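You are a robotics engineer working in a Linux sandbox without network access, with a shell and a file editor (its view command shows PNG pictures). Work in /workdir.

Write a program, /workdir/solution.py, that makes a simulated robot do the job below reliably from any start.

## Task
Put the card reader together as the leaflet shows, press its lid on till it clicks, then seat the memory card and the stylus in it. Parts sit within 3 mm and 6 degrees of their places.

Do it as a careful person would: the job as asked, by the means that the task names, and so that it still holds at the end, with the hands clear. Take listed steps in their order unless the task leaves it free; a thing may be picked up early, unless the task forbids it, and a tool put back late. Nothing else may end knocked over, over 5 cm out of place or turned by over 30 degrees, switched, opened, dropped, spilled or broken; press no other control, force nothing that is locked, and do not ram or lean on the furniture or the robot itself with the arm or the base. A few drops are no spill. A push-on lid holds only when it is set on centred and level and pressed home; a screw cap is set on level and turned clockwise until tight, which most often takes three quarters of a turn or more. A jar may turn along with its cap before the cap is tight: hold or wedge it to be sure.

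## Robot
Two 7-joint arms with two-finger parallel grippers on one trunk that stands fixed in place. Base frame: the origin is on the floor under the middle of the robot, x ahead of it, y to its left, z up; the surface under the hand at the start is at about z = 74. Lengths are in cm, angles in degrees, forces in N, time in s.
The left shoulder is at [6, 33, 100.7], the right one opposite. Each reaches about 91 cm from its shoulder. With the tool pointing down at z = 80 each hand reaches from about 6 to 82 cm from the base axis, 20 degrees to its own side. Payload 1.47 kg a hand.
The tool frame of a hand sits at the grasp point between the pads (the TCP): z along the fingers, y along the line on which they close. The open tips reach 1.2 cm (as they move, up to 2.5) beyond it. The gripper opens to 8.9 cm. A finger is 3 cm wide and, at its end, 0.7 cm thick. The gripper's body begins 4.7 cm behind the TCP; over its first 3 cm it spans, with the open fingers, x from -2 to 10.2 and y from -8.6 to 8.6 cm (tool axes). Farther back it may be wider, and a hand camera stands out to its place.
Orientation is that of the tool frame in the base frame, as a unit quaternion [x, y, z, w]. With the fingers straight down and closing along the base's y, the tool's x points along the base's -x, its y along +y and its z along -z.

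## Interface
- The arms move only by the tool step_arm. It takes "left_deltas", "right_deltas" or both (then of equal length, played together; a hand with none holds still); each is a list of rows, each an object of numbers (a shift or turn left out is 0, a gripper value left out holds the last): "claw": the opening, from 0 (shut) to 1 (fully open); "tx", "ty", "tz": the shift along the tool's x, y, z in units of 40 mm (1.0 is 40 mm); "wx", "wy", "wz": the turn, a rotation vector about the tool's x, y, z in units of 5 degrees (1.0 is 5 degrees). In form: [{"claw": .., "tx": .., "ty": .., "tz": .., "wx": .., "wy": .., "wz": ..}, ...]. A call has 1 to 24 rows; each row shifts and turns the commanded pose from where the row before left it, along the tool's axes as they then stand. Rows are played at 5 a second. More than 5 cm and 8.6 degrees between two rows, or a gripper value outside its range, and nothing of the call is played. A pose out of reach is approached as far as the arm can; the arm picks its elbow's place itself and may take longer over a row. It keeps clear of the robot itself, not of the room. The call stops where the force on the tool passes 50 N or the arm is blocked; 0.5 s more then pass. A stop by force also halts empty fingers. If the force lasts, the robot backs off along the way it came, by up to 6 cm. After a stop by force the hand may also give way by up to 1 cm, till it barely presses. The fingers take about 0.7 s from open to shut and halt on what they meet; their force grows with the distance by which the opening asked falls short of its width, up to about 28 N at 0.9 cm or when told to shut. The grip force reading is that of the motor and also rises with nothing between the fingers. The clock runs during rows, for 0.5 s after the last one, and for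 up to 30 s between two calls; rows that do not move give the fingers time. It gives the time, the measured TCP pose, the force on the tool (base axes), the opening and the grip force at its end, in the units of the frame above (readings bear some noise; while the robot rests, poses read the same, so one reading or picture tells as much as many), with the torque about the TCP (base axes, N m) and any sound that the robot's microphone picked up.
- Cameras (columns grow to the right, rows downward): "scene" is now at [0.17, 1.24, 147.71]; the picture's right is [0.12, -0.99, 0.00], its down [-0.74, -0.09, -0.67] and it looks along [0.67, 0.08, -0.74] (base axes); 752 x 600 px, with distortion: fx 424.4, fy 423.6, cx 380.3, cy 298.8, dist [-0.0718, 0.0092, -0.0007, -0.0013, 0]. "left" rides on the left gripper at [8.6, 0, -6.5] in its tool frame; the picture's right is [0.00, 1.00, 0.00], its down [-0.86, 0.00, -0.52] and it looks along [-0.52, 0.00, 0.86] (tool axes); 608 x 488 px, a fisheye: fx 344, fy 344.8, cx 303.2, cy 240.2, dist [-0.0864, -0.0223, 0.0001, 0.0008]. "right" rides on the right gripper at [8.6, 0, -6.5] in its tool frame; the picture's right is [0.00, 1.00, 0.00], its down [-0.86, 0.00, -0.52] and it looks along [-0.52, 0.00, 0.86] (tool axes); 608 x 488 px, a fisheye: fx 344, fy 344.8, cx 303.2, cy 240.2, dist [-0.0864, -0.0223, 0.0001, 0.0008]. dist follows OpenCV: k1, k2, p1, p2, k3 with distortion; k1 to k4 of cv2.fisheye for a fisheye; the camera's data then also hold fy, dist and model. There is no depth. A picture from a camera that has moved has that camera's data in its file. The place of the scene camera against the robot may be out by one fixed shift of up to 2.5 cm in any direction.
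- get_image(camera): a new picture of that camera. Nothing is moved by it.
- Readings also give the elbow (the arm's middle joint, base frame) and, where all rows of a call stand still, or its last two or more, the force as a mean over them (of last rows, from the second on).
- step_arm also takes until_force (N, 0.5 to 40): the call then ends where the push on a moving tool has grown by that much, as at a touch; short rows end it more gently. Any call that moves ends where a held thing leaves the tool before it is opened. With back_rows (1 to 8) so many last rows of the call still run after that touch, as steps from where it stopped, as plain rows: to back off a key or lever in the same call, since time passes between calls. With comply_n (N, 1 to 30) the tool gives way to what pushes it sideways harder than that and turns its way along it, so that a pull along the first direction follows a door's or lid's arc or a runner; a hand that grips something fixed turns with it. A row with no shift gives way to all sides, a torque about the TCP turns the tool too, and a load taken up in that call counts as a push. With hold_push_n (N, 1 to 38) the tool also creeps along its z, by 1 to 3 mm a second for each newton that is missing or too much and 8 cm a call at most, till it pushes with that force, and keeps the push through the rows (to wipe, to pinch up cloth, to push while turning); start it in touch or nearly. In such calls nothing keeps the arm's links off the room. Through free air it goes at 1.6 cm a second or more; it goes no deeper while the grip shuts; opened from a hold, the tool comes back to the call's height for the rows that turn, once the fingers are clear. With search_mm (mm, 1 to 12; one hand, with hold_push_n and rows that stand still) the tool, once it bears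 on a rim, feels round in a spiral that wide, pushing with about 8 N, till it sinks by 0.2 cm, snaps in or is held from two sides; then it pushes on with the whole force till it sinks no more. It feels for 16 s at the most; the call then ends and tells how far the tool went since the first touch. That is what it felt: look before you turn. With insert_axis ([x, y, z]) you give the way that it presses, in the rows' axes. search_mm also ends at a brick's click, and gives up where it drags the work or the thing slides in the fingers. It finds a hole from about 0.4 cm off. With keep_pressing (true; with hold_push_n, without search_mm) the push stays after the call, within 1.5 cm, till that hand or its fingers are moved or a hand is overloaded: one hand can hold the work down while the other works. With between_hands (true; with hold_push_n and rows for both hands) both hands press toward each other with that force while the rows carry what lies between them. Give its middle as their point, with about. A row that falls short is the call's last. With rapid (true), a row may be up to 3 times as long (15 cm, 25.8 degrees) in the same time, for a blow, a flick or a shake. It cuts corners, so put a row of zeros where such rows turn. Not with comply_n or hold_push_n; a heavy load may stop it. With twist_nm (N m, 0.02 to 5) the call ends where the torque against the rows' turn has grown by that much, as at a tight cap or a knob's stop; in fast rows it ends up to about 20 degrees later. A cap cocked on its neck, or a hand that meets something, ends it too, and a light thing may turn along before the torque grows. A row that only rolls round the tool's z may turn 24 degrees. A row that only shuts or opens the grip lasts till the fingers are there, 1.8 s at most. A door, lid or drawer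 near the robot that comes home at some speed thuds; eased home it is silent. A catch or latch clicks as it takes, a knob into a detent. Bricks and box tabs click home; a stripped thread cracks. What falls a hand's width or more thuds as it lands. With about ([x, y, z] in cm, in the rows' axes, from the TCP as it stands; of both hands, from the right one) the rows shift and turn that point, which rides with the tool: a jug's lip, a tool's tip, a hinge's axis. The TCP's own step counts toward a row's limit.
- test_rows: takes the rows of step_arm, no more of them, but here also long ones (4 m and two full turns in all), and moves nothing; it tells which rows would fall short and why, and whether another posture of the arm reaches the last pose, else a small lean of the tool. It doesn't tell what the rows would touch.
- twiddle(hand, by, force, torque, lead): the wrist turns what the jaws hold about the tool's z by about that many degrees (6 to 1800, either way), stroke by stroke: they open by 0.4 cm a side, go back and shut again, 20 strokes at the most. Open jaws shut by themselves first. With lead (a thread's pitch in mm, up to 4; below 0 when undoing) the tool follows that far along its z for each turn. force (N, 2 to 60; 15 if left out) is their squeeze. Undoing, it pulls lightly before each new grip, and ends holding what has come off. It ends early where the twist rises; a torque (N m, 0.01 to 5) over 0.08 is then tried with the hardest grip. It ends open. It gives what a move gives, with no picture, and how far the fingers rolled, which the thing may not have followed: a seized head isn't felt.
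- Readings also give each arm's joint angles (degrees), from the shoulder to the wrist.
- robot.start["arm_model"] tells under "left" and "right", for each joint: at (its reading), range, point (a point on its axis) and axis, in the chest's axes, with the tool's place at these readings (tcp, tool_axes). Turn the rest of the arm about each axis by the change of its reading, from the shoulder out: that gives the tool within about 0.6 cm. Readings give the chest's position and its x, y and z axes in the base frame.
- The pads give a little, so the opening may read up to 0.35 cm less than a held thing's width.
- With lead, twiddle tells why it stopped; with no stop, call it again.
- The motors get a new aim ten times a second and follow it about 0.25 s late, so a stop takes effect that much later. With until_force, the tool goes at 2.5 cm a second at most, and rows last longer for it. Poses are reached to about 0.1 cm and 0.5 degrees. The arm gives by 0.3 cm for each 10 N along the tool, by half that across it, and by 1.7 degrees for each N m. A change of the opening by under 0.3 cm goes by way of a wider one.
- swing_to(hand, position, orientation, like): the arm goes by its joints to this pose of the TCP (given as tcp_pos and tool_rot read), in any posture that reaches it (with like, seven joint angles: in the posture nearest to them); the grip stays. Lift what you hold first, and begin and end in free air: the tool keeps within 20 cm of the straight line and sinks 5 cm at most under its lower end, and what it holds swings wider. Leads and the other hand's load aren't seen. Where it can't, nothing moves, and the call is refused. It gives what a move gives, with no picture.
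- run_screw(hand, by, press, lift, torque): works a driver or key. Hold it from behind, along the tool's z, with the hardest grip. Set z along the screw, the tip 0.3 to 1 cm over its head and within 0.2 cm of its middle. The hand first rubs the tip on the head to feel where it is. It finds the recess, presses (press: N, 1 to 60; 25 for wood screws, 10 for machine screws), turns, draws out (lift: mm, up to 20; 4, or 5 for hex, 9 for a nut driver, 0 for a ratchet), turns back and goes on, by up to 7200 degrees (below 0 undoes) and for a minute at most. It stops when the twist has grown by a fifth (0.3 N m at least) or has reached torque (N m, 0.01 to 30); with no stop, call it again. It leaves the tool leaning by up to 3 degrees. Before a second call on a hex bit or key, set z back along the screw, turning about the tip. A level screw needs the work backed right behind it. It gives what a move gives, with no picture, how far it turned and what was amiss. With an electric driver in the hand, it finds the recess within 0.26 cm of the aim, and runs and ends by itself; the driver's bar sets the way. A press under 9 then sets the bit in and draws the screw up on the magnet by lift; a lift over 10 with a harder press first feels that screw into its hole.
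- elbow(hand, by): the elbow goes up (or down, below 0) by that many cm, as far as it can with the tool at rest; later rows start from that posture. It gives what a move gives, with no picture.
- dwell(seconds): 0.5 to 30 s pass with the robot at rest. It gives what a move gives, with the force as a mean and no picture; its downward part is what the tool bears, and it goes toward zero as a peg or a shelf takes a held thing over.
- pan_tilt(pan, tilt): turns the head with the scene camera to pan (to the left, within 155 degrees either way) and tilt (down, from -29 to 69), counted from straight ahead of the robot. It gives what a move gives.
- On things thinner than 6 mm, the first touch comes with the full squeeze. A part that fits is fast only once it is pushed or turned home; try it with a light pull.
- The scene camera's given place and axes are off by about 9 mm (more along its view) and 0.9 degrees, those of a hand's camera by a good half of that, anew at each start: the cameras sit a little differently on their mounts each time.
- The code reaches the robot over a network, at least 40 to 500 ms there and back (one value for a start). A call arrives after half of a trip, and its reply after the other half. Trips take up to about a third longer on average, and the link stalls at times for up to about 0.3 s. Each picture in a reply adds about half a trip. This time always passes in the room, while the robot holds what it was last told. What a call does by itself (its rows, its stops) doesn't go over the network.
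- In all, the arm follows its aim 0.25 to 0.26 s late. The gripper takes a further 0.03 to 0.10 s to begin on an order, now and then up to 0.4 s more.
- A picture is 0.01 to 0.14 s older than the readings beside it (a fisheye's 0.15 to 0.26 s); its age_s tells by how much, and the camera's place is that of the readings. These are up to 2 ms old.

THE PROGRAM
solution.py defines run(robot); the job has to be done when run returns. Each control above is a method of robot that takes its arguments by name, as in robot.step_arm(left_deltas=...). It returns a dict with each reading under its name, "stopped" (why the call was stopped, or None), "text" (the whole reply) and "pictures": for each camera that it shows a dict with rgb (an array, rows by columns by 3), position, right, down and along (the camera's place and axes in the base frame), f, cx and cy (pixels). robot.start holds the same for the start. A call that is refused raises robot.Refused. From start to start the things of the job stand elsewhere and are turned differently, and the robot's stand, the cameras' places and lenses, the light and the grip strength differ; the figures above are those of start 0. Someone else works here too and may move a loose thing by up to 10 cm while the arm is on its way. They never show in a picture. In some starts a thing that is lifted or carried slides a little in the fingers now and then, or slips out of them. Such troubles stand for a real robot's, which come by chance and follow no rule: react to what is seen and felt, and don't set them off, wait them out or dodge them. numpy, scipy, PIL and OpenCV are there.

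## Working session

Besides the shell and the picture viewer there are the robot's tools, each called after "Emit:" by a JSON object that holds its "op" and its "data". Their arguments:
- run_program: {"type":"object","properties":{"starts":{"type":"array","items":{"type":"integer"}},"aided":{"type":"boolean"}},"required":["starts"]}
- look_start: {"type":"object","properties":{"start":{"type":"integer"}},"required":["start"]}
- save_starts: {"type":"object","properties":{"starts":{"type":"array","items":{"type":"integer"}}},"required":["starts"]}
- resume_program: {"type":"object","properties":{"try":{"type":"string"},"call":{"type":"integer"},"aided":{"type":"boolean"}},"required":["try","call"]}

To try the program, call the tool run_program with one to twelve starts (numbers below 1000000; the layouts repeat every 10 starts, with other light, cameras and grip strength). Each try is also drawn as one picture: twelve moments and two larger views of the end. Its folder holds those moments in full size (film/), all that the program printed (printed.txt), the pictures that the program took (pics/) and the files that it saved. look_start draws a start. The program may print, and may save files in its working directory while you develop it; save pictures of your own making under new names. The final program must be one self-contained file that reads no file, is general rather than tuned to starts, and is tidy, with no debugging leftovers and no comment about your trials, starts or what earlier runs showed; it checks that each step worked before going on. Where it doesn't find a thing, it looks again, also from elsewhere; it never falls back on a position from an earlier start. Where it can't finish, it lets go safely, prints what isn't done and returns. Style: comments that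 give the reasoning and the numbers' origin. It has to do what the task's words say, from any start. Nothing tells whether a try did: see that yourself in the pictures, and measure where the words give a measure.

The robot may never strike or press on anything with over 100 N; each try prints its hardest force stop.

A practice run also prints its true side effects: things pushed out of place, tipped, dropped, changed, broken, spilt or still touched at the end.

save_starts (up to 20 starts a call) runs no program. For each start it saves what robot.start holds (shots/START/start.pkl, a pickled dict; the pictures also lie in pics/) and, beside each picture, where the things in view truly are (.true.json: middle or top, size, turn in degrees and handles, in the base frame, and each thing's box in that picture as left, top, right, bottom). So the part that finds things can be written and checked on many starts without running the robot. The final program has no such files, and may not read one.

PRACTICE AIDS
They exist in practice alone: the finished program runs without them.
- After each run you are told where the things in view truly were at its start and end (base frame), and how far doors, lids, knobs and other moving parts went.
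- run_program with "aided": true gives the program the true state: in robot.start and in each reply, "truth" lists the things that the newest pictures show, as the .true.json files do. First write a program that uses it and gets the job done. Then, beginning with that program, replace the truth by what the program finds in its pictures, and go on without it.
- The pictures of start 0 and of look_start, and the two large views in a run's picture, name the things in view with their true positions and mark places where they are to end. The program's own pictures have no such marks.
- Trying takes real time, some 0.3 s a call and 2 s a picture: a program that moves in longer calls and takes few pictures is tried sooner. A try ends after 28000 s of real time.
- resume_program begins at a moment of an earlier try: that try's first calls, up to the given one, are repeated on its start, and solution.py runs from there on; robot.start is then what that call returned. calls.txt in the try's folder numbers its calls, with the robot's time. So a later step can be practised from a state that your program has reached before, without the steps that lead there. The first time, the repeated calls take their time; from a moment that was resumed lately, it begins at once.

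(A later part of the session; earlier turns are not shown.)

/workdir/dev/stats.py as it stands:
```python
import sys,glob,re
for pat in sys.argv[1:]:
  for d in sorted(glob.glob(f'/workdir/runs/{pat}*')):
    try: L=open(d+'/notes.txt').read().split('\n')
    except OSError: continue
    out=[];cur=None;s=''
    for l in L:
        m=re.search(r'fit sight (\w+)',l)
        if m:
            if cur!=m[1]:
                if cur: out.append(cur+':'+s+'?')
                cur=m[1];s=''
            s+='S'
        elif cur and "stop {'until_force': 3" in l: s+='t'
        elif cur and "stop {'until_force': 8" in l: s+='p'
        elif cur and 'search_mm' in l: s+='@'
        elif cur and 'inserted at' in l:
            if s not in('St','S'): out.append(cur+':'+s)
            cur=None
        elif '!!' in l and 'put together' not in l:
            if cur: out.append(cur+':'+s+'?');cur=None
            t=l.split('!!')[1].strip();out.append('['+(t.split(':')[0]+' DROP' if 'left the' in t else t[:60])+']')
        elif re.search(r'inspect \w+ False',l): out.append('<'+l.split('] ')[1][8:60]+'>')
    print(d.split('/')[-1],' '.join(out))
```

Emit:
{"op": "run_program", "data": {"starts": [5,7,3,0,9,4], "aided": true}}

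```text
start 5: the program ran to its end; ended at 1034 s after 409 calls; force stops 0; side effects: none; picture: runs/015_start5/film.png
truly, at the start (base frame, cm): reader shell middle [64.7, -14.4, 74.6], turned -86.0 degrees; circuit board middle [73.7, -11.8, 74.8], turned -93.0 degrees; battery pack middle [55.5, 20.1, 74.9], turned -46.0 degrees; brass sleeve middle [74.1, -24.6, 75.4], turned -142.0 degrees; red button middle [49.3, -16.6, 75.1], turned 54.0 degrees; light pipe middle [71.3, -4.5, 75.2], turned -160.0 degrees; memory card middle [72.0, -23.5, 76.0], turned -90.0 degrees; reader stylus tool middle [63.7, -18.6, 75.5], turned 146.0 degrees; reader lid middle [69.5, 4.7, 75.2], turned 106.0 degrees
truly, at the end (base frame, cm): reader shell middle [46.2, 0.2, 74.6], turned -2.0 degrees; brass sleeve middle [49.2, 1.6, 75.7], turned -174.0 degrees; red button middle [43.5, -0.5, 76.4], turned 78.0 degrees; light pipe middle [45.6, -0.6, 76.1], turned 44.0 degrees; memory card middle [44.7, 1.5, 76.6], turned -2.0 degrees; reader stylus tool middle [49.2, 1.6, 77.7], turned -2.0 degrees; reader lid middle [46.2, 0.2, 75.8], turned -2.0 degrees
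shell: the right arm did not arrive: injected: the held thing left the tool
board: the left arm did not arrive: injected: the held thing left the tool
battery: the left arm did not arrive: injected: the held thing left the tool
sleeve: the left arm did not arrive: injected: the held thing left the tool
button: the right arm did not arrive: injected: the held thing left the tool
card: the card lies differently from what was thought
The card reader is put together.
calls 409 real 1141 cpu 193

start 7: the program ran to its end; ended at 1792 s after 735 calls; force stops 0; side effects: none; picture: runs/015_start7/film.png
truly, at the start (base frame, cm): reader shell middle [44.7, -11.9, 74.6], turned 78.0 degrees; circuit board middle [70.4, 5.5, 74.8], turned -146.0 degrees; battery pack middle [58.3, 6.6, 74.9], turned 120.0 degrees; brass sleeve middle [67.4, -4.6, 75.4], turned 93.0 degrees; red button middle [72.7, 11.3, 75.1], turned 18.0 degrees; light pipe middle [58.7, -6.4, 75.2], turned 32.0 degrees; memory card middle [72.0, -13.5, 76.0], turned -90.0 degrees; reader stylus tool middle [85.6, -24.5, 75.0], turned 28.0 degrees; reader lid middle [50.9, 16.5, 75.2], turned -72.0 degrees
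truly, at the end (base frame, cm): reader shell middle [46.5, 0.3, 74.6], turned 0.0 degrees; circuit board middle [45.1, 0.3, 75.5], turned 0.0 degrees; brass sleeve middle [49.4, 1.8, 75.7], turned 95.0 degrees; red button middle [43.8, -0.5, 76.4], turned -132.0 degrees; light pipe middle [45.9, -0.5, 76.1], turned 169.0 degrees; memory card middle [49.2, 17.1, 75.2], turned -123.0 degrees; reader stylus tool middle [85.6, -24.5, 75.0], turned 28.0 degrees; reader lid middle [46.5, 0.3, 75.8], turned 0.0 degrees
board: the left arm did not arrive: injected: the held thing left the tool
button: the left arm did not arrive: injected: the held thing left the tool
pipe: the left arm did not arrive: injected: the held thing left the tool
pipe: the fingers met something on their way to the pipe
card: the right arm did not arrive: injected: the held thing left the tool
card: the card lies differently from what was thought
card: the card lies differently from what was thought
card: the card lies differently from what was thought
card: the card lies differently from what was thought
card: the card does not go in
card: the card does not go in
card: the card does not go in
card: the card does not go in
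card: the card does not go in
card: the card does not go in
Not in place: card, stylus
calls 735 real 1852 cpu 226

start 3: the program ran to its end; ended at 1111 s after 508 calls; force stops 0; side effects: none; picture: runs/015_start3/film.png
truly, at the start (base frame, cm): reader shell middle [48.8, -14.1, 74.6], turned 12.0 degrees; circuit board middle [59.1, 26.1, 75.4], turned 32.0 degrees; battery pack middle [60.0, 14.1, 74.9], turned -91.0 degrees; brass sleeve middle [59.3, 18.9, 75.4], turned 140.0 degrees; red button middle [42.9, 5.6, 75.1], turned 164.0 degrees; light pipe middle [56.5, -1.5, 75.2], turned 48.0 degrees; memory card middle [67.0, 1.5, 76.0], turned -90.0 degrees; reader stylus tool middle [67.1, -5.4, 77.4], turned -13.0 degrees; reader lid middle [58.6, 6.5, 75.2], turned 174.0 degrees
truly, at the end (base frame, cm): reader shell middle [45.3, -7.3, 74.6], turned 0.0 degrees; brass sleeve middle [48.2, -5.8, 75.7], turned 74.0 degrees; red button middle [42.6, -8.1, 76.4], turned 50.0 degrees; light pipe middle [44.7, -8.2, 76.1], turned -140.0 degrees; memory card middle [43.7, -6.1, 76.6], turned 0.0 degrees; reader stylus tool middle [48.3, -5.8, 77.7], turned 0.0 degrees; reader lid middle [45.3, -7.3, 75.8], turned 0.0 degrees
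shell: the fingers missed the shell
board: the left arm did not arrive: injected: the held thing left the tool
sleeve: the left arm did not arrive: injected: the held thing left the tool
button: the left arm did not arrive: injected: the held thing left the tool
pipe: the left arm did not arrive: injected: the held thing left the tool
lid: the left arm did not arrive: injected: the held thing left the tool
stylus: the left arm did not arrive: injected: the held thing left the tool
The card reader is put together.
calls 508 real 1227 cpu 203

start 0: the program ran to its end; ended at 967 s after 434 calls; force stops 0; side effects: none; picture: runs/015_start0/film.png
truly, at the start (base frame, cm): reader shell middle [67.7, -1.1, 74.6], turned -98.0 degrees; circuit board middle [58.3, -1.9, 74.8], turned -156.0 degrees; battery pack middle [53.8, 14.2, 74.9], turned -7.0 degrees; brass sleeve middle [49.3, -4.8, 75.4], turned -64.0 degrees; red button middle [52.3, -0.2, 75.1], turned 164.0 degrees; light pipe middle [68.4, -18.6, 75.2], turned -106.0 degrees; memory card middle [72.0, -13.5, 76.0], turned -90.0 degrees; reader stylus tool middle [68.7, -2.4, 75.6], turned -13.0 degrees; reader lid middle [72.2, 12.4, 75.2], turned -98.0 degrees
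truly, at the end (base frame, cm): reader shell middle [39.8, 15.1, 74.6], turned 0.0 degrees; brass sleeve middle [42.7, 16.6, 75.7], turned -83.0 degrees; red button middle [37.1, 14.3, 76.4], turned 28.0 degrees; light pipe middle [39.2, 14.2, 76.1], turned -79.0 degrees; memory card middle [38.2, 16.3, 76.6], turned -1.0 degrees; reader stylus tool middle [42.7, 16.6, 77.7], turned 0.0 degrees; reader lid middle [39.8, 15.1, 75.8], turned 0.0 degrees
shell: the right arm did not arrive: injected: the held thing left the tool
sleeve: the right arm did not arrive: injected: the held thing left the tool
pipe: the right arm did not arrive: injected: the held thing left the tool
The card reader is put together.
calls 434 real 1099 cpu 174

start 9: the program ran to its end; ended at 1014 s after 432 calls; force stops 0; side effects: none; picture: runs/015_start9/film.png
truly, at the start (base frame, cm): reader shell middle [61.6, 1.5, 74.6], turned -84.0 degrees; circuit board middle [49.5, 5.6, 74.8], turned 16.0 degrees; battery pack middle [46.9, 22.1, 74.9], turned 150.0 degrees; brass sleeve middle [64.2, -13.4, 75.4], turned 127.0 degrees; red button middle [63.0, -19.9, 75.1], turned -43.0 degrees; light pipe middle [67.4, 4.2, 75.2], turned -33.0 degrees; memory card middle [67.0, -8.5, 76.0], turned -90.0 degrees; reader stylus tool middle [59.8, 2.3, 76.3], turned -130.0 degrees; reader lid middle [63.1, 13.3, 75.2], turned -14.0 degrees
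truly, at the end (base frame, cm): reader shell middle [42.6, -8.2, 74.6], turned 2.0 degrees; brass sleeve middle [45.5, -6.6, 75.7], turned -127.0 degrees; red button middle [40.0, -9.1, 76.4], turned -151.0 degrees; light pipe middle [42.0, -9.2, 76.1], turned 173.0 degrees; memory card middle [41.0, -7.0, 76.6], turned 2.0 degrees; reader stylus tool middle [45.4, -6.7, 77.7], turned 1.0 degrees; reader lid middle [42.6, -8.2, 75.8], turned 2.0 degrees
battery: the left arm did not arrive: injected: the held thing left the tool
battery: the battery lies differently from what was thought
sleeve: the left arm did not arrive: injected: the held thing left the tool
button: the left arm did not arrive: stopped in row 1 (right hand): the held thing left the tool; the commanded pose is now the measured one
lid: the left arm did not arrive: injected: the held thing left the tool
The card reader is put together.
calls 432 real 1208 cpu 249

start 4: the program ran to its end; ended at 1083 s after 487 calls; force stops 0; side effects: none; picture: runs/015_start4/film.png
truly, at the start (base frame, cm): reader shell middle [66.1, 1.3, 74.6], turned -96.0 degrees; circuit board middle [70.9, 2.2, 75.5], turned -60.0 degrees; battery pack middle [64.7, 22.2, 74.9], turned 90.0 degrees; brass sleeve middle [74.4, 9.9, 75.4], turned -158.0 degrees; red button middle [67.9, -28.2, 75.1], turned 169.0 degrees; light pipe middle [76.7, 3.8, 75.2], turned 111.0 degrees; memory card middle [72.0, -13.5, 76.0], turned -90.0 degrees; reader stylus tool middle [62.8, 1.8, 75.4], turned -137.0 degrees; reader lid middle [52.9, 10.8, 75.2], turned -141.0 degrees
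truly, at the end (base frame, cm): reader shell middle [50.4, -7.2, 74.6], turned -2.0 degrees; brass sleeve middle [53.3, -5.8, 75.7], turned 67.0 degrees; red button middle [47.7, -7.9, 76.4], turned -87.0 degrees; light pipe middle [49.8, -8.0, 76.1], turned 143.0 degrees; memory card middle [48.9, -5.9, 76.6], turned -2.0 degrees; reader stylus tool middle [53.4, -5.8, 77.7], turned -2.0 degrees; reader lid middle [50.4, -7.2, 75.8], turned -2.0 degrees
shell: the right arm did not arrive: injected: the held thing left the tool
shell: the right arm did not arrive: injected: the held thing left the tool
shell: the left arm did not arrive: injected: the held thing left the tool
battery: the left arm did not arrive: injected: the held thing left the tool
battery: the fingers missed the battery
sleeve: the left arm did not arrive: injected: the held thing left the tool
button: the right arm did not arrive: injected: the held thing left the tool
lid: the left arm did not arrive: injected: the held thing left the tool
The card reader is put together.
calls 487 real 1193 cpu 185
```

```bash
cd /workdir; python dev/stats.py 015; grep -A150 'advance card' runs/015_start7/notes.txt | grep -v -e swing_to -e watcher -e beside | cut -c1-200 | head -130
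```

```text
015_start0 [INJECTED shell at [50.63  1.74 80.58] from reader [-17.04   ] [shell DROP] [INJECTED board at [37.88 -0.26 78.26] from reader [-17.15  -] [INJECTED sleeve at [44.95  9.29 81.73] from reader [ 4.91 -5] [sleeve DROP] button:Stt [INJECTED pipe at [54.04  4.92 80.81] from reader [ 14.05 -10] [pipe DROP] lid:Stttt
015_start3 [INJECTED shell at [45.04 -7.18 77.69] from reader [-3.85  6.] [shell: the fingers missed the shell] [INJECTED board at [47.76 -7.96 82.71] from reader [ 2.65 -1.] [board DROP] [INJECTED sleeve at [55.71  0.95 82.31] from reader [10.48  7] [sleeve DROP] [INJECTED button at [43.39 -4.03 81.47] from reader [-1.81  2] [button DROP] [INJECTED pipe at [54.65 -6.33 80.65] from reader [9.42 0.72 ] [pipe DROP] [INJECTED lid at [53.13 -2.53 81.88] from reader [7.94 4.49 7] [lid DROP] [INJECTED stylus at [46.27 -0.82 83.78] from reader [0.92 6.4] [stylus DROP]
015_start4 [INJECTED stylus at [41.29 14.61 81.05] from reader [-24.71  ] [shell DROP] [INJECTED board at [38.72  5.54 80.06] from reader [-27.31   ] [shell DROP] [INJECTED shell at [54.52 -4.68 78.29] from reader [-11.45  -] [shell DROP] [INJECTED battery at [63.92 18.2  80.69] from reader [13.98 2] [battery DROP] [battery: the fingers missed the battery] [INJECTED sleeve at [65.2   0.56 81.03] from reader [15.33  7] [sleeve DROP] [INJECTED button at [53.02 -8.13 82.26] from reader [ 3.16 -1] [button DROP] [INJECTED lid at [ 51.97 -10.89  82.3 ] from reader [ 2.13 -3] [lid DROP] stylus:Stttt
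015_start5 [INJECTED stylus at [ 57.55 -17.23  80.65] from reader [-7.23] [shell DROP] [INJECTED board at [43.81 -6.65 79.02] from reader [-2.09 -6.] [board DROP] [INJECTED battery at [46.   -6.48 79.38] from reader [ 0.   -] [battery DROP] [INJECTED sleeve at [44.84  6.79 79.54] from reader [-1.08  6] [sleeve DROP] [INJECTED button at [44.16 -7.   79.28] from reader [-1.66 -7] [button DROP] lid:Stt [card: the card lies differently from what was thought] stylus:Stt
015_start7 [INJECTED board at [45.15 -6.95 79.46] from reader [-1.06 -6.] [board DROP] sleeve:Stttt [INJECTED button at [44.45 -7.25 81.05] from reader [-1.64 -7] [button DROP] button:Stt [INJECTED pipe at [43.08  5.54 79.44] from reader [-3.13  5.4] [pipe DROP] [pipe: the fingers met something on their way to the pipe] lid:Stt [INJECTED card at [54.04  1.44 83.33] from reader [7.62 1.17 ] [card DROP] [card: the card lies differently from what was thought] [card: the card lies differently from what was thought] card:Stp <card False [ 0.32 -0.06  2.18  1.83> [card: the card lies differently from what was thought] card:Stp <card False [0.15 1.18 2.69 0.87> [card: the card lies differently from what was thought] card:SttttttttStttttttt? [card: the card does not go in] card:SttttttttStttttttt? [card: the card does not go in] card:SttttttttStttttttt? [card: the card does not go in] card:SttttttttStttttttt? [card: the card does not go in] card:SttttttttStttttttt? [card: the card does not go in] card:SttttttttStttttttt? [card: the card does not go in] [Not in place: card, stylus]
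015_start9 [INJECTED stylus at [40.48 13.17 77.4 ] from reader [-21.16  ] [INJECTED battery at [51.88 -4.78 79.39] from reader [9.71 3.] [battery DROP] [battery: the battery lies differently from what was thought] [INJECTED sleeve at [42.19 -1.46 80.27] from reader [0.07 6.6] [sleeve DROP] [button DROP] button:Stp pipe:Stt [INJECTED lid at [50.97 -2.44 82.67] from reader [8.61 5.68 8] [lid DROP]
[329] == advance card lost set() t 812
[329] plan card  ('right', 'w0.21', 'cost 4.0', 'final', 'tilt 2->0', 'goal [44.84  1.48 74.93] y-0.4 t0.0') cpu 2
[340] picked card [ 72.04 -13.49  74.36] y-89.8 t0.9 w 0.22 vs plan mm[0.  0.  0.1] deg[0. 0. 0.]
[344] !! INJECTED card at [54.04  1.44 83.33] from reader [7.62 1.17 9.35] w 0.02
[344] !! card: the right arm did not arrive: injected: the held thing left the tool
[348] == advance card lost {'card'} t 867
[348] search card
[356]   found [59.95 -3.98 73.51] y139.4 t5.2 [59.81 -3.95 75.1 ] TRUE [60.1, -4.3, 75.2] y139.0 t90 cpu 3
[356] == advance card lost set() t 888
[356] plan card  ('right', 'w0.21', 'cost 4.0', 'final', 'tilt 5->0', 'goal [44.92  1.46 74.93] y-0.3 t0.0') cpu 2
[363] !! card: the card lies differently from what was thought
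[367] == advance card lost set() t 912
[367] plan card  ('right', 'w0.21', 'cost 3.9', 'final', 'tilt 2->0', 'goal [44.92  1.46 74.93] y-0.3 t0.0') cpu 1
[374] !! card: the card lies differently from what was thought
[378] == advance card lost set() t 934
[378] plan card  ('right', 'w0.21', 'cost 3.9', 'final', 'tilt 0->0', 'goal [44.92  1.46 74.93] y-0.3 t0.0') cpu 1
[390] picked card [59.85 -3.98 73.22] y139.6 t0.7 w 0.19 vs plan mm[-0.   0.  -0.1] deg[0. 0. 0.]
[397]   fit sight card 0.45/206 lid 0.82/897
[397]  sight held mm[ 4.9 -0.4 -0.9] deg[-0.8  0.   0.3] reader mm[ 0.5 -0.3  0. ] deg[ 0.   0.  -0.2] home [46.07  1.39 79.81]
[399]    stop {'until_force': 3.0} [46.09  1.38 81.04] F [0.3, -0.3, -0.5] w 0.19 stopped in row 17 (right hand): touch
[400]    stop {'until_force': 8} [46.3   1.38 80.74] F [-0.5, 0.4, 0.0] w 0.19 stopped in row 10 (right hand): touch
[400]  inserted at [46.3   1.38 80.74]
[405]   fit inspect card 0.52/172 lid 0.78/894
[405] inspect card False [ 0.32 -0.06  2.18  1.83] lost set() seated ['shell', 'board', 'battery', 'sleeve', 'button', 'pipe', 'lid']
[405] == advance card lost set() t 982
[405] plan card  ('left', 'w0.21', 'cost 4.5', 'final', 'tilt 17->15', 'goal [44.88  1.44 74.88] y-0.3 t0.0') cpu 2
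[413] !! card: the card lies differently from what was thought
[417] == advance card lost set() t 1025
[417] plan card  ('right', 'w0.21', 'cost 4.4', 'final', 'tilt 5->0', 'goal [44.88  1.44 74.88] y-0.3 t0.0') cpu 2
[427] picked card [44.55  1.56 75.51] y-177.9 t10.4 w 0.18 vs plan mm[-0.2  0.  -1. ] deg[0. 0. 0.]
[434]   fit sight card 0.37/170 lid 0.79/892
[434]  sight held mm[4.3 0.2 7.1] deg[ 0.2 -0.  -0. ] reader mm[-0.1 -0.3 -0. ] deg[-0.  -0.   0.1] home [45.28  1.4  79.27]
[436]     elbow right [14.6, 23.7, 28.3, 115.2, -15.9, 44.8, -127.5]
[436]    TEXT ['right hand out of reach, approached as far as the arm can: row 1']
[437]    stop {'until_force': 3.0} [45.3   1.51 80.71] F [0.1, -0.7, 1.0] w 0.18 stopped in row 16 (right hand): touch
[438]    stop {'until_force': 8} [45.32  1.54 80.71] F [0.6, 0.0, 1.3] w 0.18 stopped in row 5 (right hand): touch
[438]  inserted at [45.32  1.54 80.71]
[443]   fit inspect card 0.52/230 lid 0.79/903
[443] inspect card False [0.15 1.18 2.69 0.87] lost set() seated ['shell', 'board', 'battery', 'sleeve', 'button', 'pipe', 'lid']
[443] == advance card lost set() t 1071
[443] plan card  ('right', 'w0.21', 'cost 4.1', 'final', 'tilt 3->0', 'goal [44.85  1.48 74.88] y-0.1 t0.0') cpu 2
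[452] !! card: the card lies differently from what was thought
[456] == advance card lost set() t 1117
[456] plan card  ('right', 'w0.21', 'cost 4.3', 'final', 'tilt 3->15', 'goal [44.85  1.48 74.88] y-0.1 t0.0') cpu 1
[466] picked card [46.09  1.53 76.01] y-0.3 t26.6 w 0.22 vs plan mm[ 0.1 -0.   0.2] deg[-0.  0.  0.]
[472]   fit sight card 0.42/175 lid 0.85/696
[472]  sight held mm[-6.4 -0.2  8.1] deg[ 0.  -0.1 -0.1] reader mm[-1.4 -0.1 -0. ] deg[ 0.   0.  -0.2] home [46.25  1.42 79.06]
[474]    stop {'until_force': 3.0} [46.3   1.6  81.08] F [0.0, -0.2, 0.3] w 0.22 stopped in row 9 (right hand): touch
[475]    stop {'until_force': 3.0} [46.22  1.33 81.11] F [0.3, 0.2, -0.9] w 0.22 stopped in row 9 (right hand): touch
[476]    stop {'until_force': 3.0} [46.32  1.49 81.08] F [0.1, -0.3, 0.8] w 0.22 stopped in row 7 (right hand): touch
[477]    stop {'until_force': 3.0} [46.21  1.39 81.06] F [-0.1, 0.1, -1.1] w 0.22 stopped in row 7 (right hand): touch
[478]    stop {'until_force': 3.0} [46.45  1.34 81.07] F [-0.3, 0.5, 0.6] w 0.22 stopped in row 10 (right hand): touch
[479]    stop {'until_force': 3.0} [46.27  1.51 81.06] F [-0.4, -0.1, 0.9] w 0.22 stopped in row 7 (right hand): touch
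[480]    stop {'until_force': 3.0} [46.27  1.32 81.1 ] F [-0.3, -0.1, 0.6] w 0.22 stopped in row 8 (right hand): touch
[481]    stop {'until_force': 3.0} [46.21  1.39 81.06] F [0.3, -0.1, 0.5] w 0.22 stopped in row 8 (right hand): touch
[485]   fit sight card 0.43/172 lid 0.84/682
[485]  sight held mm[ 0.4 -0.   0.9] deg[-0.1  0.1 -0. ] reader mm[0.6 0.3 0. ] deg[ 0.  0. -0.] home [46.26  1.43 78.99]
[487]    stop {'until_force': 3.0} [46.23  1.51 81.06] F [0.7, -0.2, 1.2] w 0.22 stopped in row 9 (right hand): touch
[488]    stop {'until_force': 3.0} [46.3   1.35 81.09] F [1.1, -0.1, 0.3] w 0.22 stopped in row 6 (right hand): touch
[489]    stop {'until_force': 3.0} [46.26  1.41 81.09] F [0.6, 1.0, 0.5] w 0.22 stopped in row 7 (right hand): touch
[490]    stop {'until_force': 3.0} [46.12  1.43 81.11] F [0.3, -0.1, 0.5] w 0.22 stopped in row 8 (right hand): touch
[491]    stop {'until_force': 3.0} [46.26  1.47 81.09] F [0.1, 0.2, -0.1] w 0.22 stopped in row 6 (right hand): touch
[492]    stop {'until_force': 3.0} [46.37  1.55 81.07] F [1.2, -0.9, 1.2] w 0.22 stopped in row 7 (right hand): touch
[493]    stop {'until_force': 3.0} [46.32  1.32 81.09] F [-0.6, 0.2, 0.1] w 0.22 stopped in row 7 (right hand): touch
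[494]    stop {'until_force': 3.0} [46.08  1.25 81.1 ] F [-0.1, -1.3, 0.4] w 0.22 stopped in row 8 (right hand): touch
[496] !! card: the card does not go in
[500] == advance card lost {'lid'} t 1209
[500] search lid
[508]   found [46.51  0.27 74.58] y-0.2 t0.0 [46.51  0.27 75.78] TRUE [46.4, 0.3, 75.8] y0.0 t0 cpu 5
[508] == advance card lost set() t 1230
[515]   fit sight card 0.49/166 lid 0.67/710
[515]  sight held mm[-0.7  0.1 -0.1] deg[ 0.2 -0.  -0. ] reader mm[-1.6  0.5 -0. ] deg[-0.  -0.   0.1] home [46.33  1.44 78.99]
[517]    stop {'until_force': 3.0} [46.47  1.56 81.07] F [-1.1, -0.7, -0.7] w 0.22 stopped in row 8 (right hand): touch
[518]    stop {'until_force': 3.0} [46.3   1.36 81.06] F [-0.1, 0.3, -0.1] w 0.22 stopped in row 7 (right hand): touch
[519]    stop {'until_force': 3.0} [46.35  1.52 81.09] F [-0.6, -0.2, 1.0] w 0.22 stopped in row 8 (right hand): touch
[520]    stop {'until_force': 3.0} [46.52  1.39 81.08] F [0.3, -0.8, -0.7] w 0.22 stopped in row 7 (right hand): touch
[521]    stop {'until_force': 3.0} [46.29  1.39 81.05] F [0.4, 0.4, 0.7] w 0.22 stopped in row 7 (right hand): touch
[522]    stop {'until_force': 3.0} [46.36  1.44 81.08] F [-0.4, 0.4, 0.4] w 0.22 stopped in row 7 (right hand): touch
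[523]    stop {'until_force': 3.0} [46.27  1.44 81.08] F [0.5, 0.6, -0.8] w 0.22 stopped in row 8 (right hand): touch
[524]    stop {'until_force': 3.0} [46.24  1.55 81.06] F [0.3, 0.5, 1.2] w 0.22 stopped in row 6 (right hand): touch
[528]   fit sight card 0.51/167 lid 0.66/746
[528]  sight held mm[-0.   0.  -0.8] deg[ 0.2 -0.   0. ] reader mm[0.1 0.3 0. ] deg[-0.  -0.   0.1] home [46.31  1.46 79.09]
[530]    stop {'until_force': 3.0} [46.31  1.51 81.09] F [0.4, -0.8, 0.3] w 0.22 stopped in row 10 (right hand): touch
[531]    stop {'until_force': 3.0} [46.36  1.34 81.09] F [-0.2, 0.0, 0.9] w 0.22 stopped in row 7 (right hand): touch
[532]    stop {'until_force': 3.0} [46.22  1.38 81.07] F [-0.6, -0.1, -0.5] w 0.22 stopped in row 8 (right hand): touch
[533]    stop {'until_force': 3.0} [46.41  1.46 81.06] F [0.4, 0.1, 1.3] w 0.22 stopped in row 10 (right hand): touch
[534]    stop {'until_force': 3.0} [46.21  1.52 81.08] F [-0.5, -0.2, 0.3] w 0.22 stopped in row 8 (right hand): touch
[535]    stop {'until_force': 3.0} [46.32  1.57 81.07] F [-0.2, -0.4, 0.4] w 0.22 stopped in row 8 (right hand): touch
[536]    stop {'until_force': 3.0} [46.48  1.58 81.07] F [-0.1, -0.3, 0.4] w 0.22 stopped in row 7 (right hand): touch
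[537]    stop {'until_force': 3.0} [46.55  1.52 81.08] F [0.2, -0.1, -0.6] w 0.22 stopped in row 11 (right hand): touch
[539] !! card: the card does not go in
[543] == advance card lost {'lid'} t 1316
[543] search lid
[551]   found [46.51  0.27 74.57] y0.0 t0.2 [46.51  0.27 75.77] TRUE [46.4, 0.3, 75.8] y0.0 t0 cpu 4
[551] == advance card lost set() t 1336
[558]   fit sight card 0.49/163 lid 0.77/742
[558]  sight held mm[0.2 0.  0.6] deg[ 0.1 -0.  -0. ] reader mm[-1.7  0.4 -0. ] deg[-0. -0.  0.] home [46.32  1.45 79.02]
[560]    stop {'until_force': 3.0} [46.42  1.54 81.08] F [0.5, 0.1, -0.3] w 0.22 stopped in row 10 (right hand): touch
[561]    stop {'until_force': 3.0} [46.38  1.33 81.09] F [0.0, 0.2, 0.1] w 0.22 stopped in row 6 (right hand): touch
[562]    stop {'until_force': 3.0} [46.18  1.52 81.08] F [0.1, -1.0, 0.0] w 0.22 stopped in row 6 (right hand): touch
[563]    stop {'until_force': 3.0} [46.35  1.38 81.06] F [-0.1, 0.8, 0.0] w 0.22 stopped in row 8 (right hand): touch
[564]    stop {'until_force': 3.0} [46.24  1.48 81.08] F [0.3, -0.3, 0.9] w 0.22 stopped in row 8 (right hand): touch
[565]    stop {'until_force': 3.0} [46.47  1.41 81.07] F [-0.2, -1.0, 0.5] w 0.22 stopped in row 7 (right hand): touch
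[566]    stop {'until_force': 3.0} [46.37  1.51 81.06] F [0.4, 0.0, 0.6] w 0.22 stopped in row 7 (right hand): touch
[567]    stop {'until_force': 3.0} [46.24  1.37 81.07] F [-0.6, -0.4, -0.4] w 0.22 stopped in row 6 (right hand): touch
[571]   fit sight card 0.51/158 lid 0.74/723
[571]  sight held mm[ 0.4 -0.   0.4] deg[ 0.1 -0.   0.1] reader mm[ 0.2 -0.   0. ] deg[-0.  -0.   0.2] home [46.26  1.46 78.98]
[573]    stop {'until_force': 3.0} [46.22  1.52 81.06] F [0.8, -1.0, 0.9] w 0.22 stopped in row 8 (right hand): touch
[574]    stop {'until_force': 3.0} [46.31  1.3  81.09] F [-0.5, -0.1, 1.0] w 0.22 stopped in row 8 (right hand): touch
[575]    stop {'until_force': 3.0} [46.24  1.48 81.07] F [-0.9, -0.2, 0.2] w 0.22 stopped in row 7 (right hand): touch
[576]    stop {'until_force': 3.0} [46.43  1.4  81.07] F [1.0, -0.2, -0.5] w 0.22 stopped in row 6 (right hand): touch
[577]    stop {'until_force': 3.0} [46.14  1.41 81.06] F [-0.4, -0.1, -0.1] w 0.22 stopped in row 8 (right hand): touch
[578]    stop {'until_force': 3.0} [46.38  1.58 81.07] F [-0.2, 0.7, 0.4] w 0.22 stopped in row 9 (right hand): touch
[579]    stop {'until_force': 3.0} [46.41  1.32 81.09] F [0.3, 0.8, 0.3] w 0.22 stopped in row 5 (right hand): touch
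[580]    stop {'until_force': 3.0} [46.3   1.47 81.08] F [0.2, 0.2, 0.9] w 0.22 stopped in row 8 (right hand): touch
[582] !! card: the card does not go in
[586] == advance card lost {'lid'} t 1418
[586] search lid
[594]   found [46.51  0.24 74.56] y0.3 t0.0 [46.51  0.24 75.76] TRUE [46.4, 0.2, 75.8] y0.0 t0 cpu 4
[594] == advance card lost set() t 1439
[601]   fit sight card 0.50/163 lid 0.78/755
[601]  sight held mm[-0.6  0.  -0.3] deg[ 0.1  0.  -0. ] reader mm[-1.6  0.6 -0. ] deg[-0. -0.  0.] home [46.32  1.48 79.01]
[603]    stop {'until_force': 3.0} [46.32  1.48 81.08] F [-0.8, -0.2, 0.3] w 0.22 stopped in row 9 (right hand): touch
[604]    stop {'until_force': 3.0} [46.37  1.46 81.08] F [0.2, 0.4, -0.4] w 0.22 stopped in row 7 (right hand): touch
[605]    stop {'until_force': 3.0} [46.3   1.46 81.08] F [0.3, 0.1, 0.5] w 0.22 stopped in row 8 (right hand): touch
[606]    stop {'until_force': 3.0} [46.4   1.64 81.07] F [0.2, 0.2, -0.4] w 0.22 stopped in row 7 (right hand): touch
[607]    stop {'until_force': 3.0} [46.19  1.46 81.06] F [0.4, 0.0, 0.7] w 0.22 stopped in row 7 (right hand): touch
[608]    stop {'until_force': 3.0} [46.33  1.63 81.08] F [-0.1, -0.2, -0.1] w 0.22 stopped in row 7 (right hand): touch
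[609]    stop {'until_force': 3.0} [46.29  1.31 81.1 ] F [-0.1, 0.0, 1.0] w 0.22 stopped in row 8 (right hand): touch
[610]    stop {'until_force': 3.0} [46.18  1.56 81.07] F [-0.2, -0.9, -0.3] w 0.22 stopped in row 7 (right hand): touch
```

```bash
cd /workdir; for s in 0 3 4 5 7 9; do echo == $s; grep -e INJECTED -e found -e 'make room' -e 'lost {' runs/015_start$s/notes.txt | grep -v advance | cut -c1-170; done
```

```text
== 0
[57] !! INJECTED shell at [50.63  1.74 80.58] from reader [-17.04   2.78   6.58] w 0.01
[69]   found [55.03  1.36 74.61] y-51.3 t7.5 [54.97  1.43 75.26] TRUE [54.9, 1.4, 75.3] y-51.0 t8 cpu 9
[85] !! INJECTED board at [37.88 -0.26 78.26] from reader [-17.15  -1.62   3.65] w 0.0
[89] set down; goal [40.  0. 74.] y90.0 t0.0 lost {'board'}
[98]   found [39.95  0.13 73.99] y93.5 t0.0 [39.95  0.13 74.79] TRUE [39.9, 0.1, 74.8] y93.0 t0 cpu 11
[179] !! INJECTED sleeve at [44.95  9.29 81.73] from reader [ 4.91 -5.76  7.72] w 0.0
[191]   found [52.3   8.6  74.55] y-58.5 t90.0 [53.68  8.82 74.55] TRUE [53.6, 8.7, 74.5] y-81.0 t90 cpu 3
[283] !! INJECTED pipe at [54.04  4.92 80.81] from reader [ 14.05 -10.17   6.78] w 0.0
[298]   found [56.23  1.1  74.5 ] y131.9 t90.0 [55.42  1.99 74.5 ] TRUE [55.4, 1.9, 74.5] y43.0 t90 cpu 3
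== 3
[39] !! INJECTED shell at [45.04 -7.18 77.69] from reader [-3.85  6.91  3.69] w 0.0
[43] set down; goal [45. -7. 74.] y0.0 t0.0 lost {'shell'}
[50]   found [45.1  -8.83 74.  ] y3.6 t0.0 [45.1  -8.83 74.65] TRUE [45.1, -8.9, 74.6] y4.0 t0 cpu 6
[73]   found [45.71  0.63 74.  ] y3.9 t0.0 [45.71  0.63 74.65] TRUE [45.7, 0.5, 74.6] y4.0 t0 cpu 5
[106] !! INJECTED board at [47.76 -7.96 82.71] from reader [ 2.65 -1.06  8.71] w 0.0
[118]   found [51.03 -0.33 74.  ] y2.7 t0.0 [51.03 -0.33 74.79] TRUE [51.0, -0.4, 74.8] y3.0 t0 cpu 4
[184] !! INJECTED sleeve at [55.71  0.95 82.31] from reader [10.48  7.92  8.26] w 0.0
[196]   found [56.24  2.92 74.  ] y-9.6 t0.0 [56.24  2.92 75.4 ] TRUE [56.2, 2.9, 75.4] y-23.0 t0 cpu 4
[237] !! INJECTED button at [43.39 -4.03 81.47] from reader [-1.81  2.96  7.43] w 0.01
[249]   found [42.98 -2.92 74.  ] y-16.4 t0.0 [42.98 -2.92 75.1 ] TRUE [43.0, -3.0, 75.1] y-100.0 t0 cpu 4
[291] !! INJECTED pipe at [54.65 -6.33 80.65] from reader [9.42 0.72 6.61] w 0.0
[302]   found [51.96 -6.23 74.5 ] y77.6 t90.0 [53.16 -6.17 74.5 ] TRUE [53.2, -6.3, 74.5] y-88.0 t90 cpu 3
[378] !! INJECTED lid at [53.13 -2.53 81.88] from reader [7.94 4.49 7.84] w 0.0
[390]   found [53.76  0.22 74.  ] y93.0 t0.0 [53.76  0.22 75.2 ] TRUE [53.8, 0.2, 75.2] y93.0 t0 cpu 5
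[466] !! INJECTED stylus at [46.27 -0.82 83.78] from reader [0.92 6.42 9.76] w 0.04
[480]   found [46.23 -0.77 74.  ] y2.1 t0.2 [46.24 -0.76 77.45] TRUE [46.2, -0.8, 77.4] y2.0 t0 cpu 4
== 4
[37] !! INJECTED stylus at [41.29 14.61 81.05] from reader [-24.71  13.34   7.05] w 0.0
[49]   found [52.26 20.36 75.01] y-45.1 t90.0 [49.82 17.92 75.01] TRUE [49.9, 17.9, 75.0] y-45.0 t90 cpu 7
[64] !! INJECTED board at [38.72  5.54 80.06] from reader [-27.31   4.28   6.06] w 0.0
[77]   found [41.19  4.76 73.99] y45.9 t0.0 [41.19  4.76 74.78] TRUE [41.3, 4.8, 74.8] y46.0 t0 cpu 5
[93] !! INJECTED shell at [54.52 -4.68 78.29] from reader [-11.45  -5.99   4.29] w 0.0
[105]   found [55.65 -3.83 74.  ] y92.8 t0.0 [55.65 -3.83 74.65] TRUE [55.7, -3.8, 74.6] y93.0 t0 cpu 6
[164] !! INJECTED battery at [63.92 18.2  80.69] from reader [13.98 25.33  6.64] w 0.01
[174]   found [64.72 22.11 74.  ] y71.7 t0.0 [64.72 22.11 74.9 ] TRUE [64.8, 22.0, 74.9] y72.0 t0 cpu 4
[197]   found [68.79 15.64 74.  ] y71.7 t0.0 [68.79 15.64 74.9 ] TRUE [68.9, 15.7, 74.9] y72.0 t0 cpu 3
[239] !! INJECTED sleeve at [65.2   0.56 81.03] from reader [15.33  7.58  7.04] w 0.01
[250]   found [67.24  1.46 74.18] y-125.7 t77.2 [67.49  0.11 74.49] TRUE [67.6, 0.1, 74.5] y10.0 t90 cpu 5
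[310] !! INJECTED button at [53.02 -8.13 82.26] from reader [ 3.16 -1.02  8.31] w 0.0
[320]   found [ 57.06 -13.79  74.  ] y1.9 t0.0 [ 57.06 -13.79  75.1 ] TRUE [57.1, -13.8, 75.1] y173.0 t0 cpu 2
[385] !! INJECTED lid at [ 51.97 -10.89  82.3 ] from reader [ 2.13 -3.62  8.35] w 0.01
[397]   found [52.85 -8.84 74.69] y60.6 t13.7 [53.1  -8.97 75.85] TRUE [53.2, -9.0, 75.8] y61.0 t13 cpu 6
== 5
[37] !! INJECTED stylus at [ 57.55 -17.23  80.65] from reader [-7.23 -2.93  6.65] w 0.01
[47]   found [ 61.68 -24.36  75.01] y-162.1 t90.0 [ 60.62 -21.08  75.01] TRUE [60.6, -21.1, 75.0] y-162.0 t90 cpu 8
[81] !! INJECTED board at [43.81 -6.65 79.02] from reader [-2.09 -6.72  5.02] w 0.01
[92]   found [44.43 -8.07 74.  ] y1.6 t0.0 [44.43 -8.07 74.79] TRUE [44.4, -8.1, 74.8] y2.0 t0 cpu 4
[132] !! INJECTED battery at [46.   -6.48 79.38] from reader [ 0.   -6.75  5.42] w 0.0
[144]   found [45.94 -6.42 74.01] y-0.0 t0.0 [45.94 -6.42 74.91] TRUE [46.0, -6.5, 74.9] y0.0 t0 cpu 4
[185] !! INJECTED sleeve at [44.84  6.79 79.54] from reader [-1.08  6.43  5.64] w 0.0
[198]   found [44.94  6.79 74.  ] y17.1 t0.0 [44.94  6.79 75.4 ] TRUE [44.9, 6.8, 75.4] y-140.0 t0 cpu 3
[240] !! INJECTED button at [44.16 -7.   79.28] from reader [-1.66 -7.2   5.35] w 0.0
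[253]   found [44.14 -6.54 74.  ] y-17.0 t0.0 [44.14 -6.54 75.1 ] TRUE [44.1, -6.6, 75.1] y166.0 t0 cpu 4
== 7
[58] !! INJECTED board at [45.15 -6.95 79.46] from reader [-1.06 -6.84  5.46] w 0.01
[70]   found [47.02 -7.64 73.99] y0.5 t0.0 [47.02 -7.64 74.78] TRUE [47.0, -7.7, 74.8] y0.0 t0 cpu 6
[160] !! INJECTED button at [44.45 -7.25 81.05] from reader [-1.64 -7.15  7.07] w 0.0
[172]   found [ 48.95 -14.35  74.64] y109.4 t90.0 [ 48.65 -13.29  74.64] TRUE [48.7, -13.4, 74.7] y-164.0 t90 cpu 5
[212] !! INJECTED pipe at [43.08  5.54 79.44] from reader [-3.13  5.48  5.46] w 0.0
[225]   found [40.64  4.69 74.5 ] y-10.3 t90.0 [41.62  5.38 74.5 ] TRUE [41.6, 5.3, 74.5] y-55.0 t90 cpu 3
[244]   found [40.65  4.7  74.5 ] y44.2 t90.0 [41.63  5.39 74.5 ] TRUE [41.6, 5.3, 74.5] y-55.0 t90 cpu 4
[344] !! INJECTED card at [54.04  1.44 83.33] from reader [7.62 1.17 9.35] w 0.02
[356]   found [59.95 -3.98 73.51] y139.4 t5.2 [59.81 -3.95 75.1 ] TRUE [60.1, -4.3, 75.2] y139.0 t90 cpu 3
[508]   found [46.51  0.27 74.58] y-0.2 t0.0 [46.51  0.27 75.78] TRUE [46.4, 0.3, 75.8] y0.0 t0 cpu 5
[551]   found [46.51  0.27 74.57] y0.0 t0.2 [46.51  0.27 75.77] TRUE [46.4, 0.3, 75.8] y0.0 t0 cpu 4
[594]   found [46.51  0.24 74.56] y0.3 t0.0 [46.51  0.24 75.76] TRUE [46.4, 0.2, 75.8] y0.0 t0 cpu 4
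[637]   found [46.53  0.28 74.56] y0.3 t0.0 [46.53  0.28 75.76] TRUE [46.5, 0.3, 75.8] y0.0 t0 cpu 4
[680]   found [46.56  0.3  74.56] y0.3 t0.1 [46.56  0.31 75.76] TRUE [46.5, 0.3, 75.8] y0.0 t0 cpu 5
[724]   found [46.54  0.32 74.57] y0.3 t0.2 [46.54  0.33 75.78] TRUE [46.5, 0.3, 75.8] y0.0 t0 cpu 4
== 9
[38] !! INJECTED stylus at [40.48 13.17 77.4 ] from reader [-21.16  11.64   3.4 ] w 3.41
[42] set down; goal [42.99 15.73 75.  ] y-60.0 t90.0 lost {'stylus'}
[48]   found [44.6  16.34 75.01] y-57.4 t90.0 [41.7  14.48 75.01] TRUE [41.7, 14.5, 75.0] y-57.0 t90 cpu 8
[107] !! INJECTED battery at [51.88 -4.78 79.39] from reader [9.71 3.27 5.36] w 0.02
[119]   found [53.14  3.13 75.4 ] y121.4 t89.8 [52.25  3.22 75.4 ] TRUE [52.3, 3.3, 75.2] y-5.0 t90 cpu 5
[190] !! INJECTED sleeve at [42.19 -1.46 80.27] from reader [0.07 6.62 6.3 ] w 0.0
[204]   found [42.25 -1.48 74.  ] y-10.3 t0.0 [42.25 -1.48 75.4 ] TRUE [42.3, -1.5, 75.4] y101.0 t0 cpu 3
[253]   found [32.9  -9.33 74.64] y65.8 t90.0 [33.28 -8.3  74.64] TRUE [33.2, -8.3, 74.7] y-20.0 t90 cpu 2
[325] !! INJECTED lid at [50.97 -2.44 82.67] from reader [8.61 5.68 8.63] w 0.02
[338]   found [55.45  0.39 74.  ] y-12.9 t0.0 [55.45  0.39 75.2 ] TRUE [55.5, 0.4, 75.2] y-13.0 t0 cpu 7
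```

```bash
cd /workdir; ls; ls dev runs | head -100; wc -l src/*.py; cat dev/build.sh; cat dev/cfg.py; cat dev/inject.py
```

```text
dev
notes.txt
pics
runs
shots
solution.py
src
start0
v
dev:
30_old.txt
base.py
build.sh
c.py
c1.py
cfg.py
debug.py
e1.py
e2.py
e3.py
e4.py
ed.py
inject.py
logs.py
m1.py
m2.py
m3.py
m4.py
m5.py
m6.py
m6left.pkl
m6right.pkl
m7.py
m7left.pkl
m7right.pkl
m8.py
mk006.py
mounts005.pkl
state.py
stats.py
sv.py
t1.py
t10.py
t11.py
t12.py
t13.py
t14.py
t15.py
t16.py
t17.py
t18.py
t19.py
t2.py
t20.py
t21.py
t22.py
t23.py
t24.py
t25.py
t26.py
t27.py
t3.py
t4.py
t5.py
t6.py
t7.py
t8.py
t9.py
things0.pkl
things1.pkl
things2.pkl
things3.pkl
things4.pkl
things5.pkl
things6.pkl
things7.pkl
things8.pkl
things9.pkl
tools.py
top.py
vis.py
x1.py
x2.py
x3.py
x4.py
z.py
z2.py

runs:
002_start0
003_start7
004_start6
005_start0
005_start1
005_start2
005_start3
005_start4
005_start5
005_start6
005_start7
005_start8
005_start9
006_start7
007_start7
008_start7
009_start0
009_start6
009_start7
010_start0
   202 src/10_geometry.py
   104 src/20_parts.py
    66 src/25_hand.py
   248 src/30_vision.py
   363 src/35_finding.py
   283 src/40_arm.py
   182 src/50_grasps.py
   196 src/60_cell.py
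   536 src/70_job.py
  2180 total
#!/bin/bash
cd /workdir; cat src/*.py "$@" > solution.py; python -c "import solution" && rm -rf __pycache__
SEED, CHANCE, WINDOW = 1, 0.6, (2, 9)
DROPS = dict.fromkeys(STEPS, 1)

# ---- development only: lets go of a carried part, to practise the recovery
import os
_getattr = Tap.__getattr__
def _inject(s, k):
    f = _getattr(s, k)
    if 'todo' not in s.__dict__:
        s.rng = np.random.default_rng(int(abs(s.start['left_tcp_pos'][0] * 1e4 + s.start['right_tcp_pos'][1] * 100)) + SEED)
        s.todo = {n: c for n, c in DROPS.items() if s.rng.random() < CHANCE}; s.due = None; s.now = 0.0; s.had = None
    def call(**kw):
        arm = next((a for a in JOB[0].arms if a.load), None) if JOB and hasattr(JOB[0], 'arms') else None
        if arm is None: s.due = s.had = None
        elif s.had is None:
            s.had = arm.load[0]
            if s.todo.get(s.had): s.due = s.now + s.rng.uniform(*WINDOW)
        key = arm and arm.side + '_deltas'
        if s.due is not None and k == 'step_arm' and s.due < s.now + 0.2 * len(next(v for a, v in kw.items() if a.endswith('deltas'))) + 0.5:
            wide = min((arm.width + 0.6) / FULL_OPENING, 1)
            rows = kw.get(key, [])
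            cut = int(np.clip((s.due - s.now) / 0.2, 0, len(rows)))
            rows = rows[:cut] + [dict(r, claw=wide) for r in (rows[cut:] + [{}] * 3)[:3]]
            opt = {a: b for a, b in kw.items() if a == 'until_force'}
            for i in range(0, len(rows), 24): r = f(**{key: rows[i:i + 24]}, **opt)
            f(**{key: [dict(claw=wide)] * 3})
            r = dict(f(**{key: [dict(claw=0.0)] * 5}))
            note('!! INJECTED', s.had, 'at', np.array(r[arm.side + '_tcp_pos']), 'from reader', np.array(r[arm.side + '_tcp_pos']) - JOB[0].things['shell'][:3, 3], 'w', r[arm.side + '_grip_width'])
            s.todo[s.had] -= 1; s.due = None
            if key not in kw: r = dict(f(**{next(a for a in kw if a.endswith('deltas')): [{}]}))
            r['stopped'] = 'injected: the held thing left the tool'
        else: r = f(**kw)
        s.now = r.get('time_s', s.now)
        return r
    return call
Tap.__getattr__ = _inject
```

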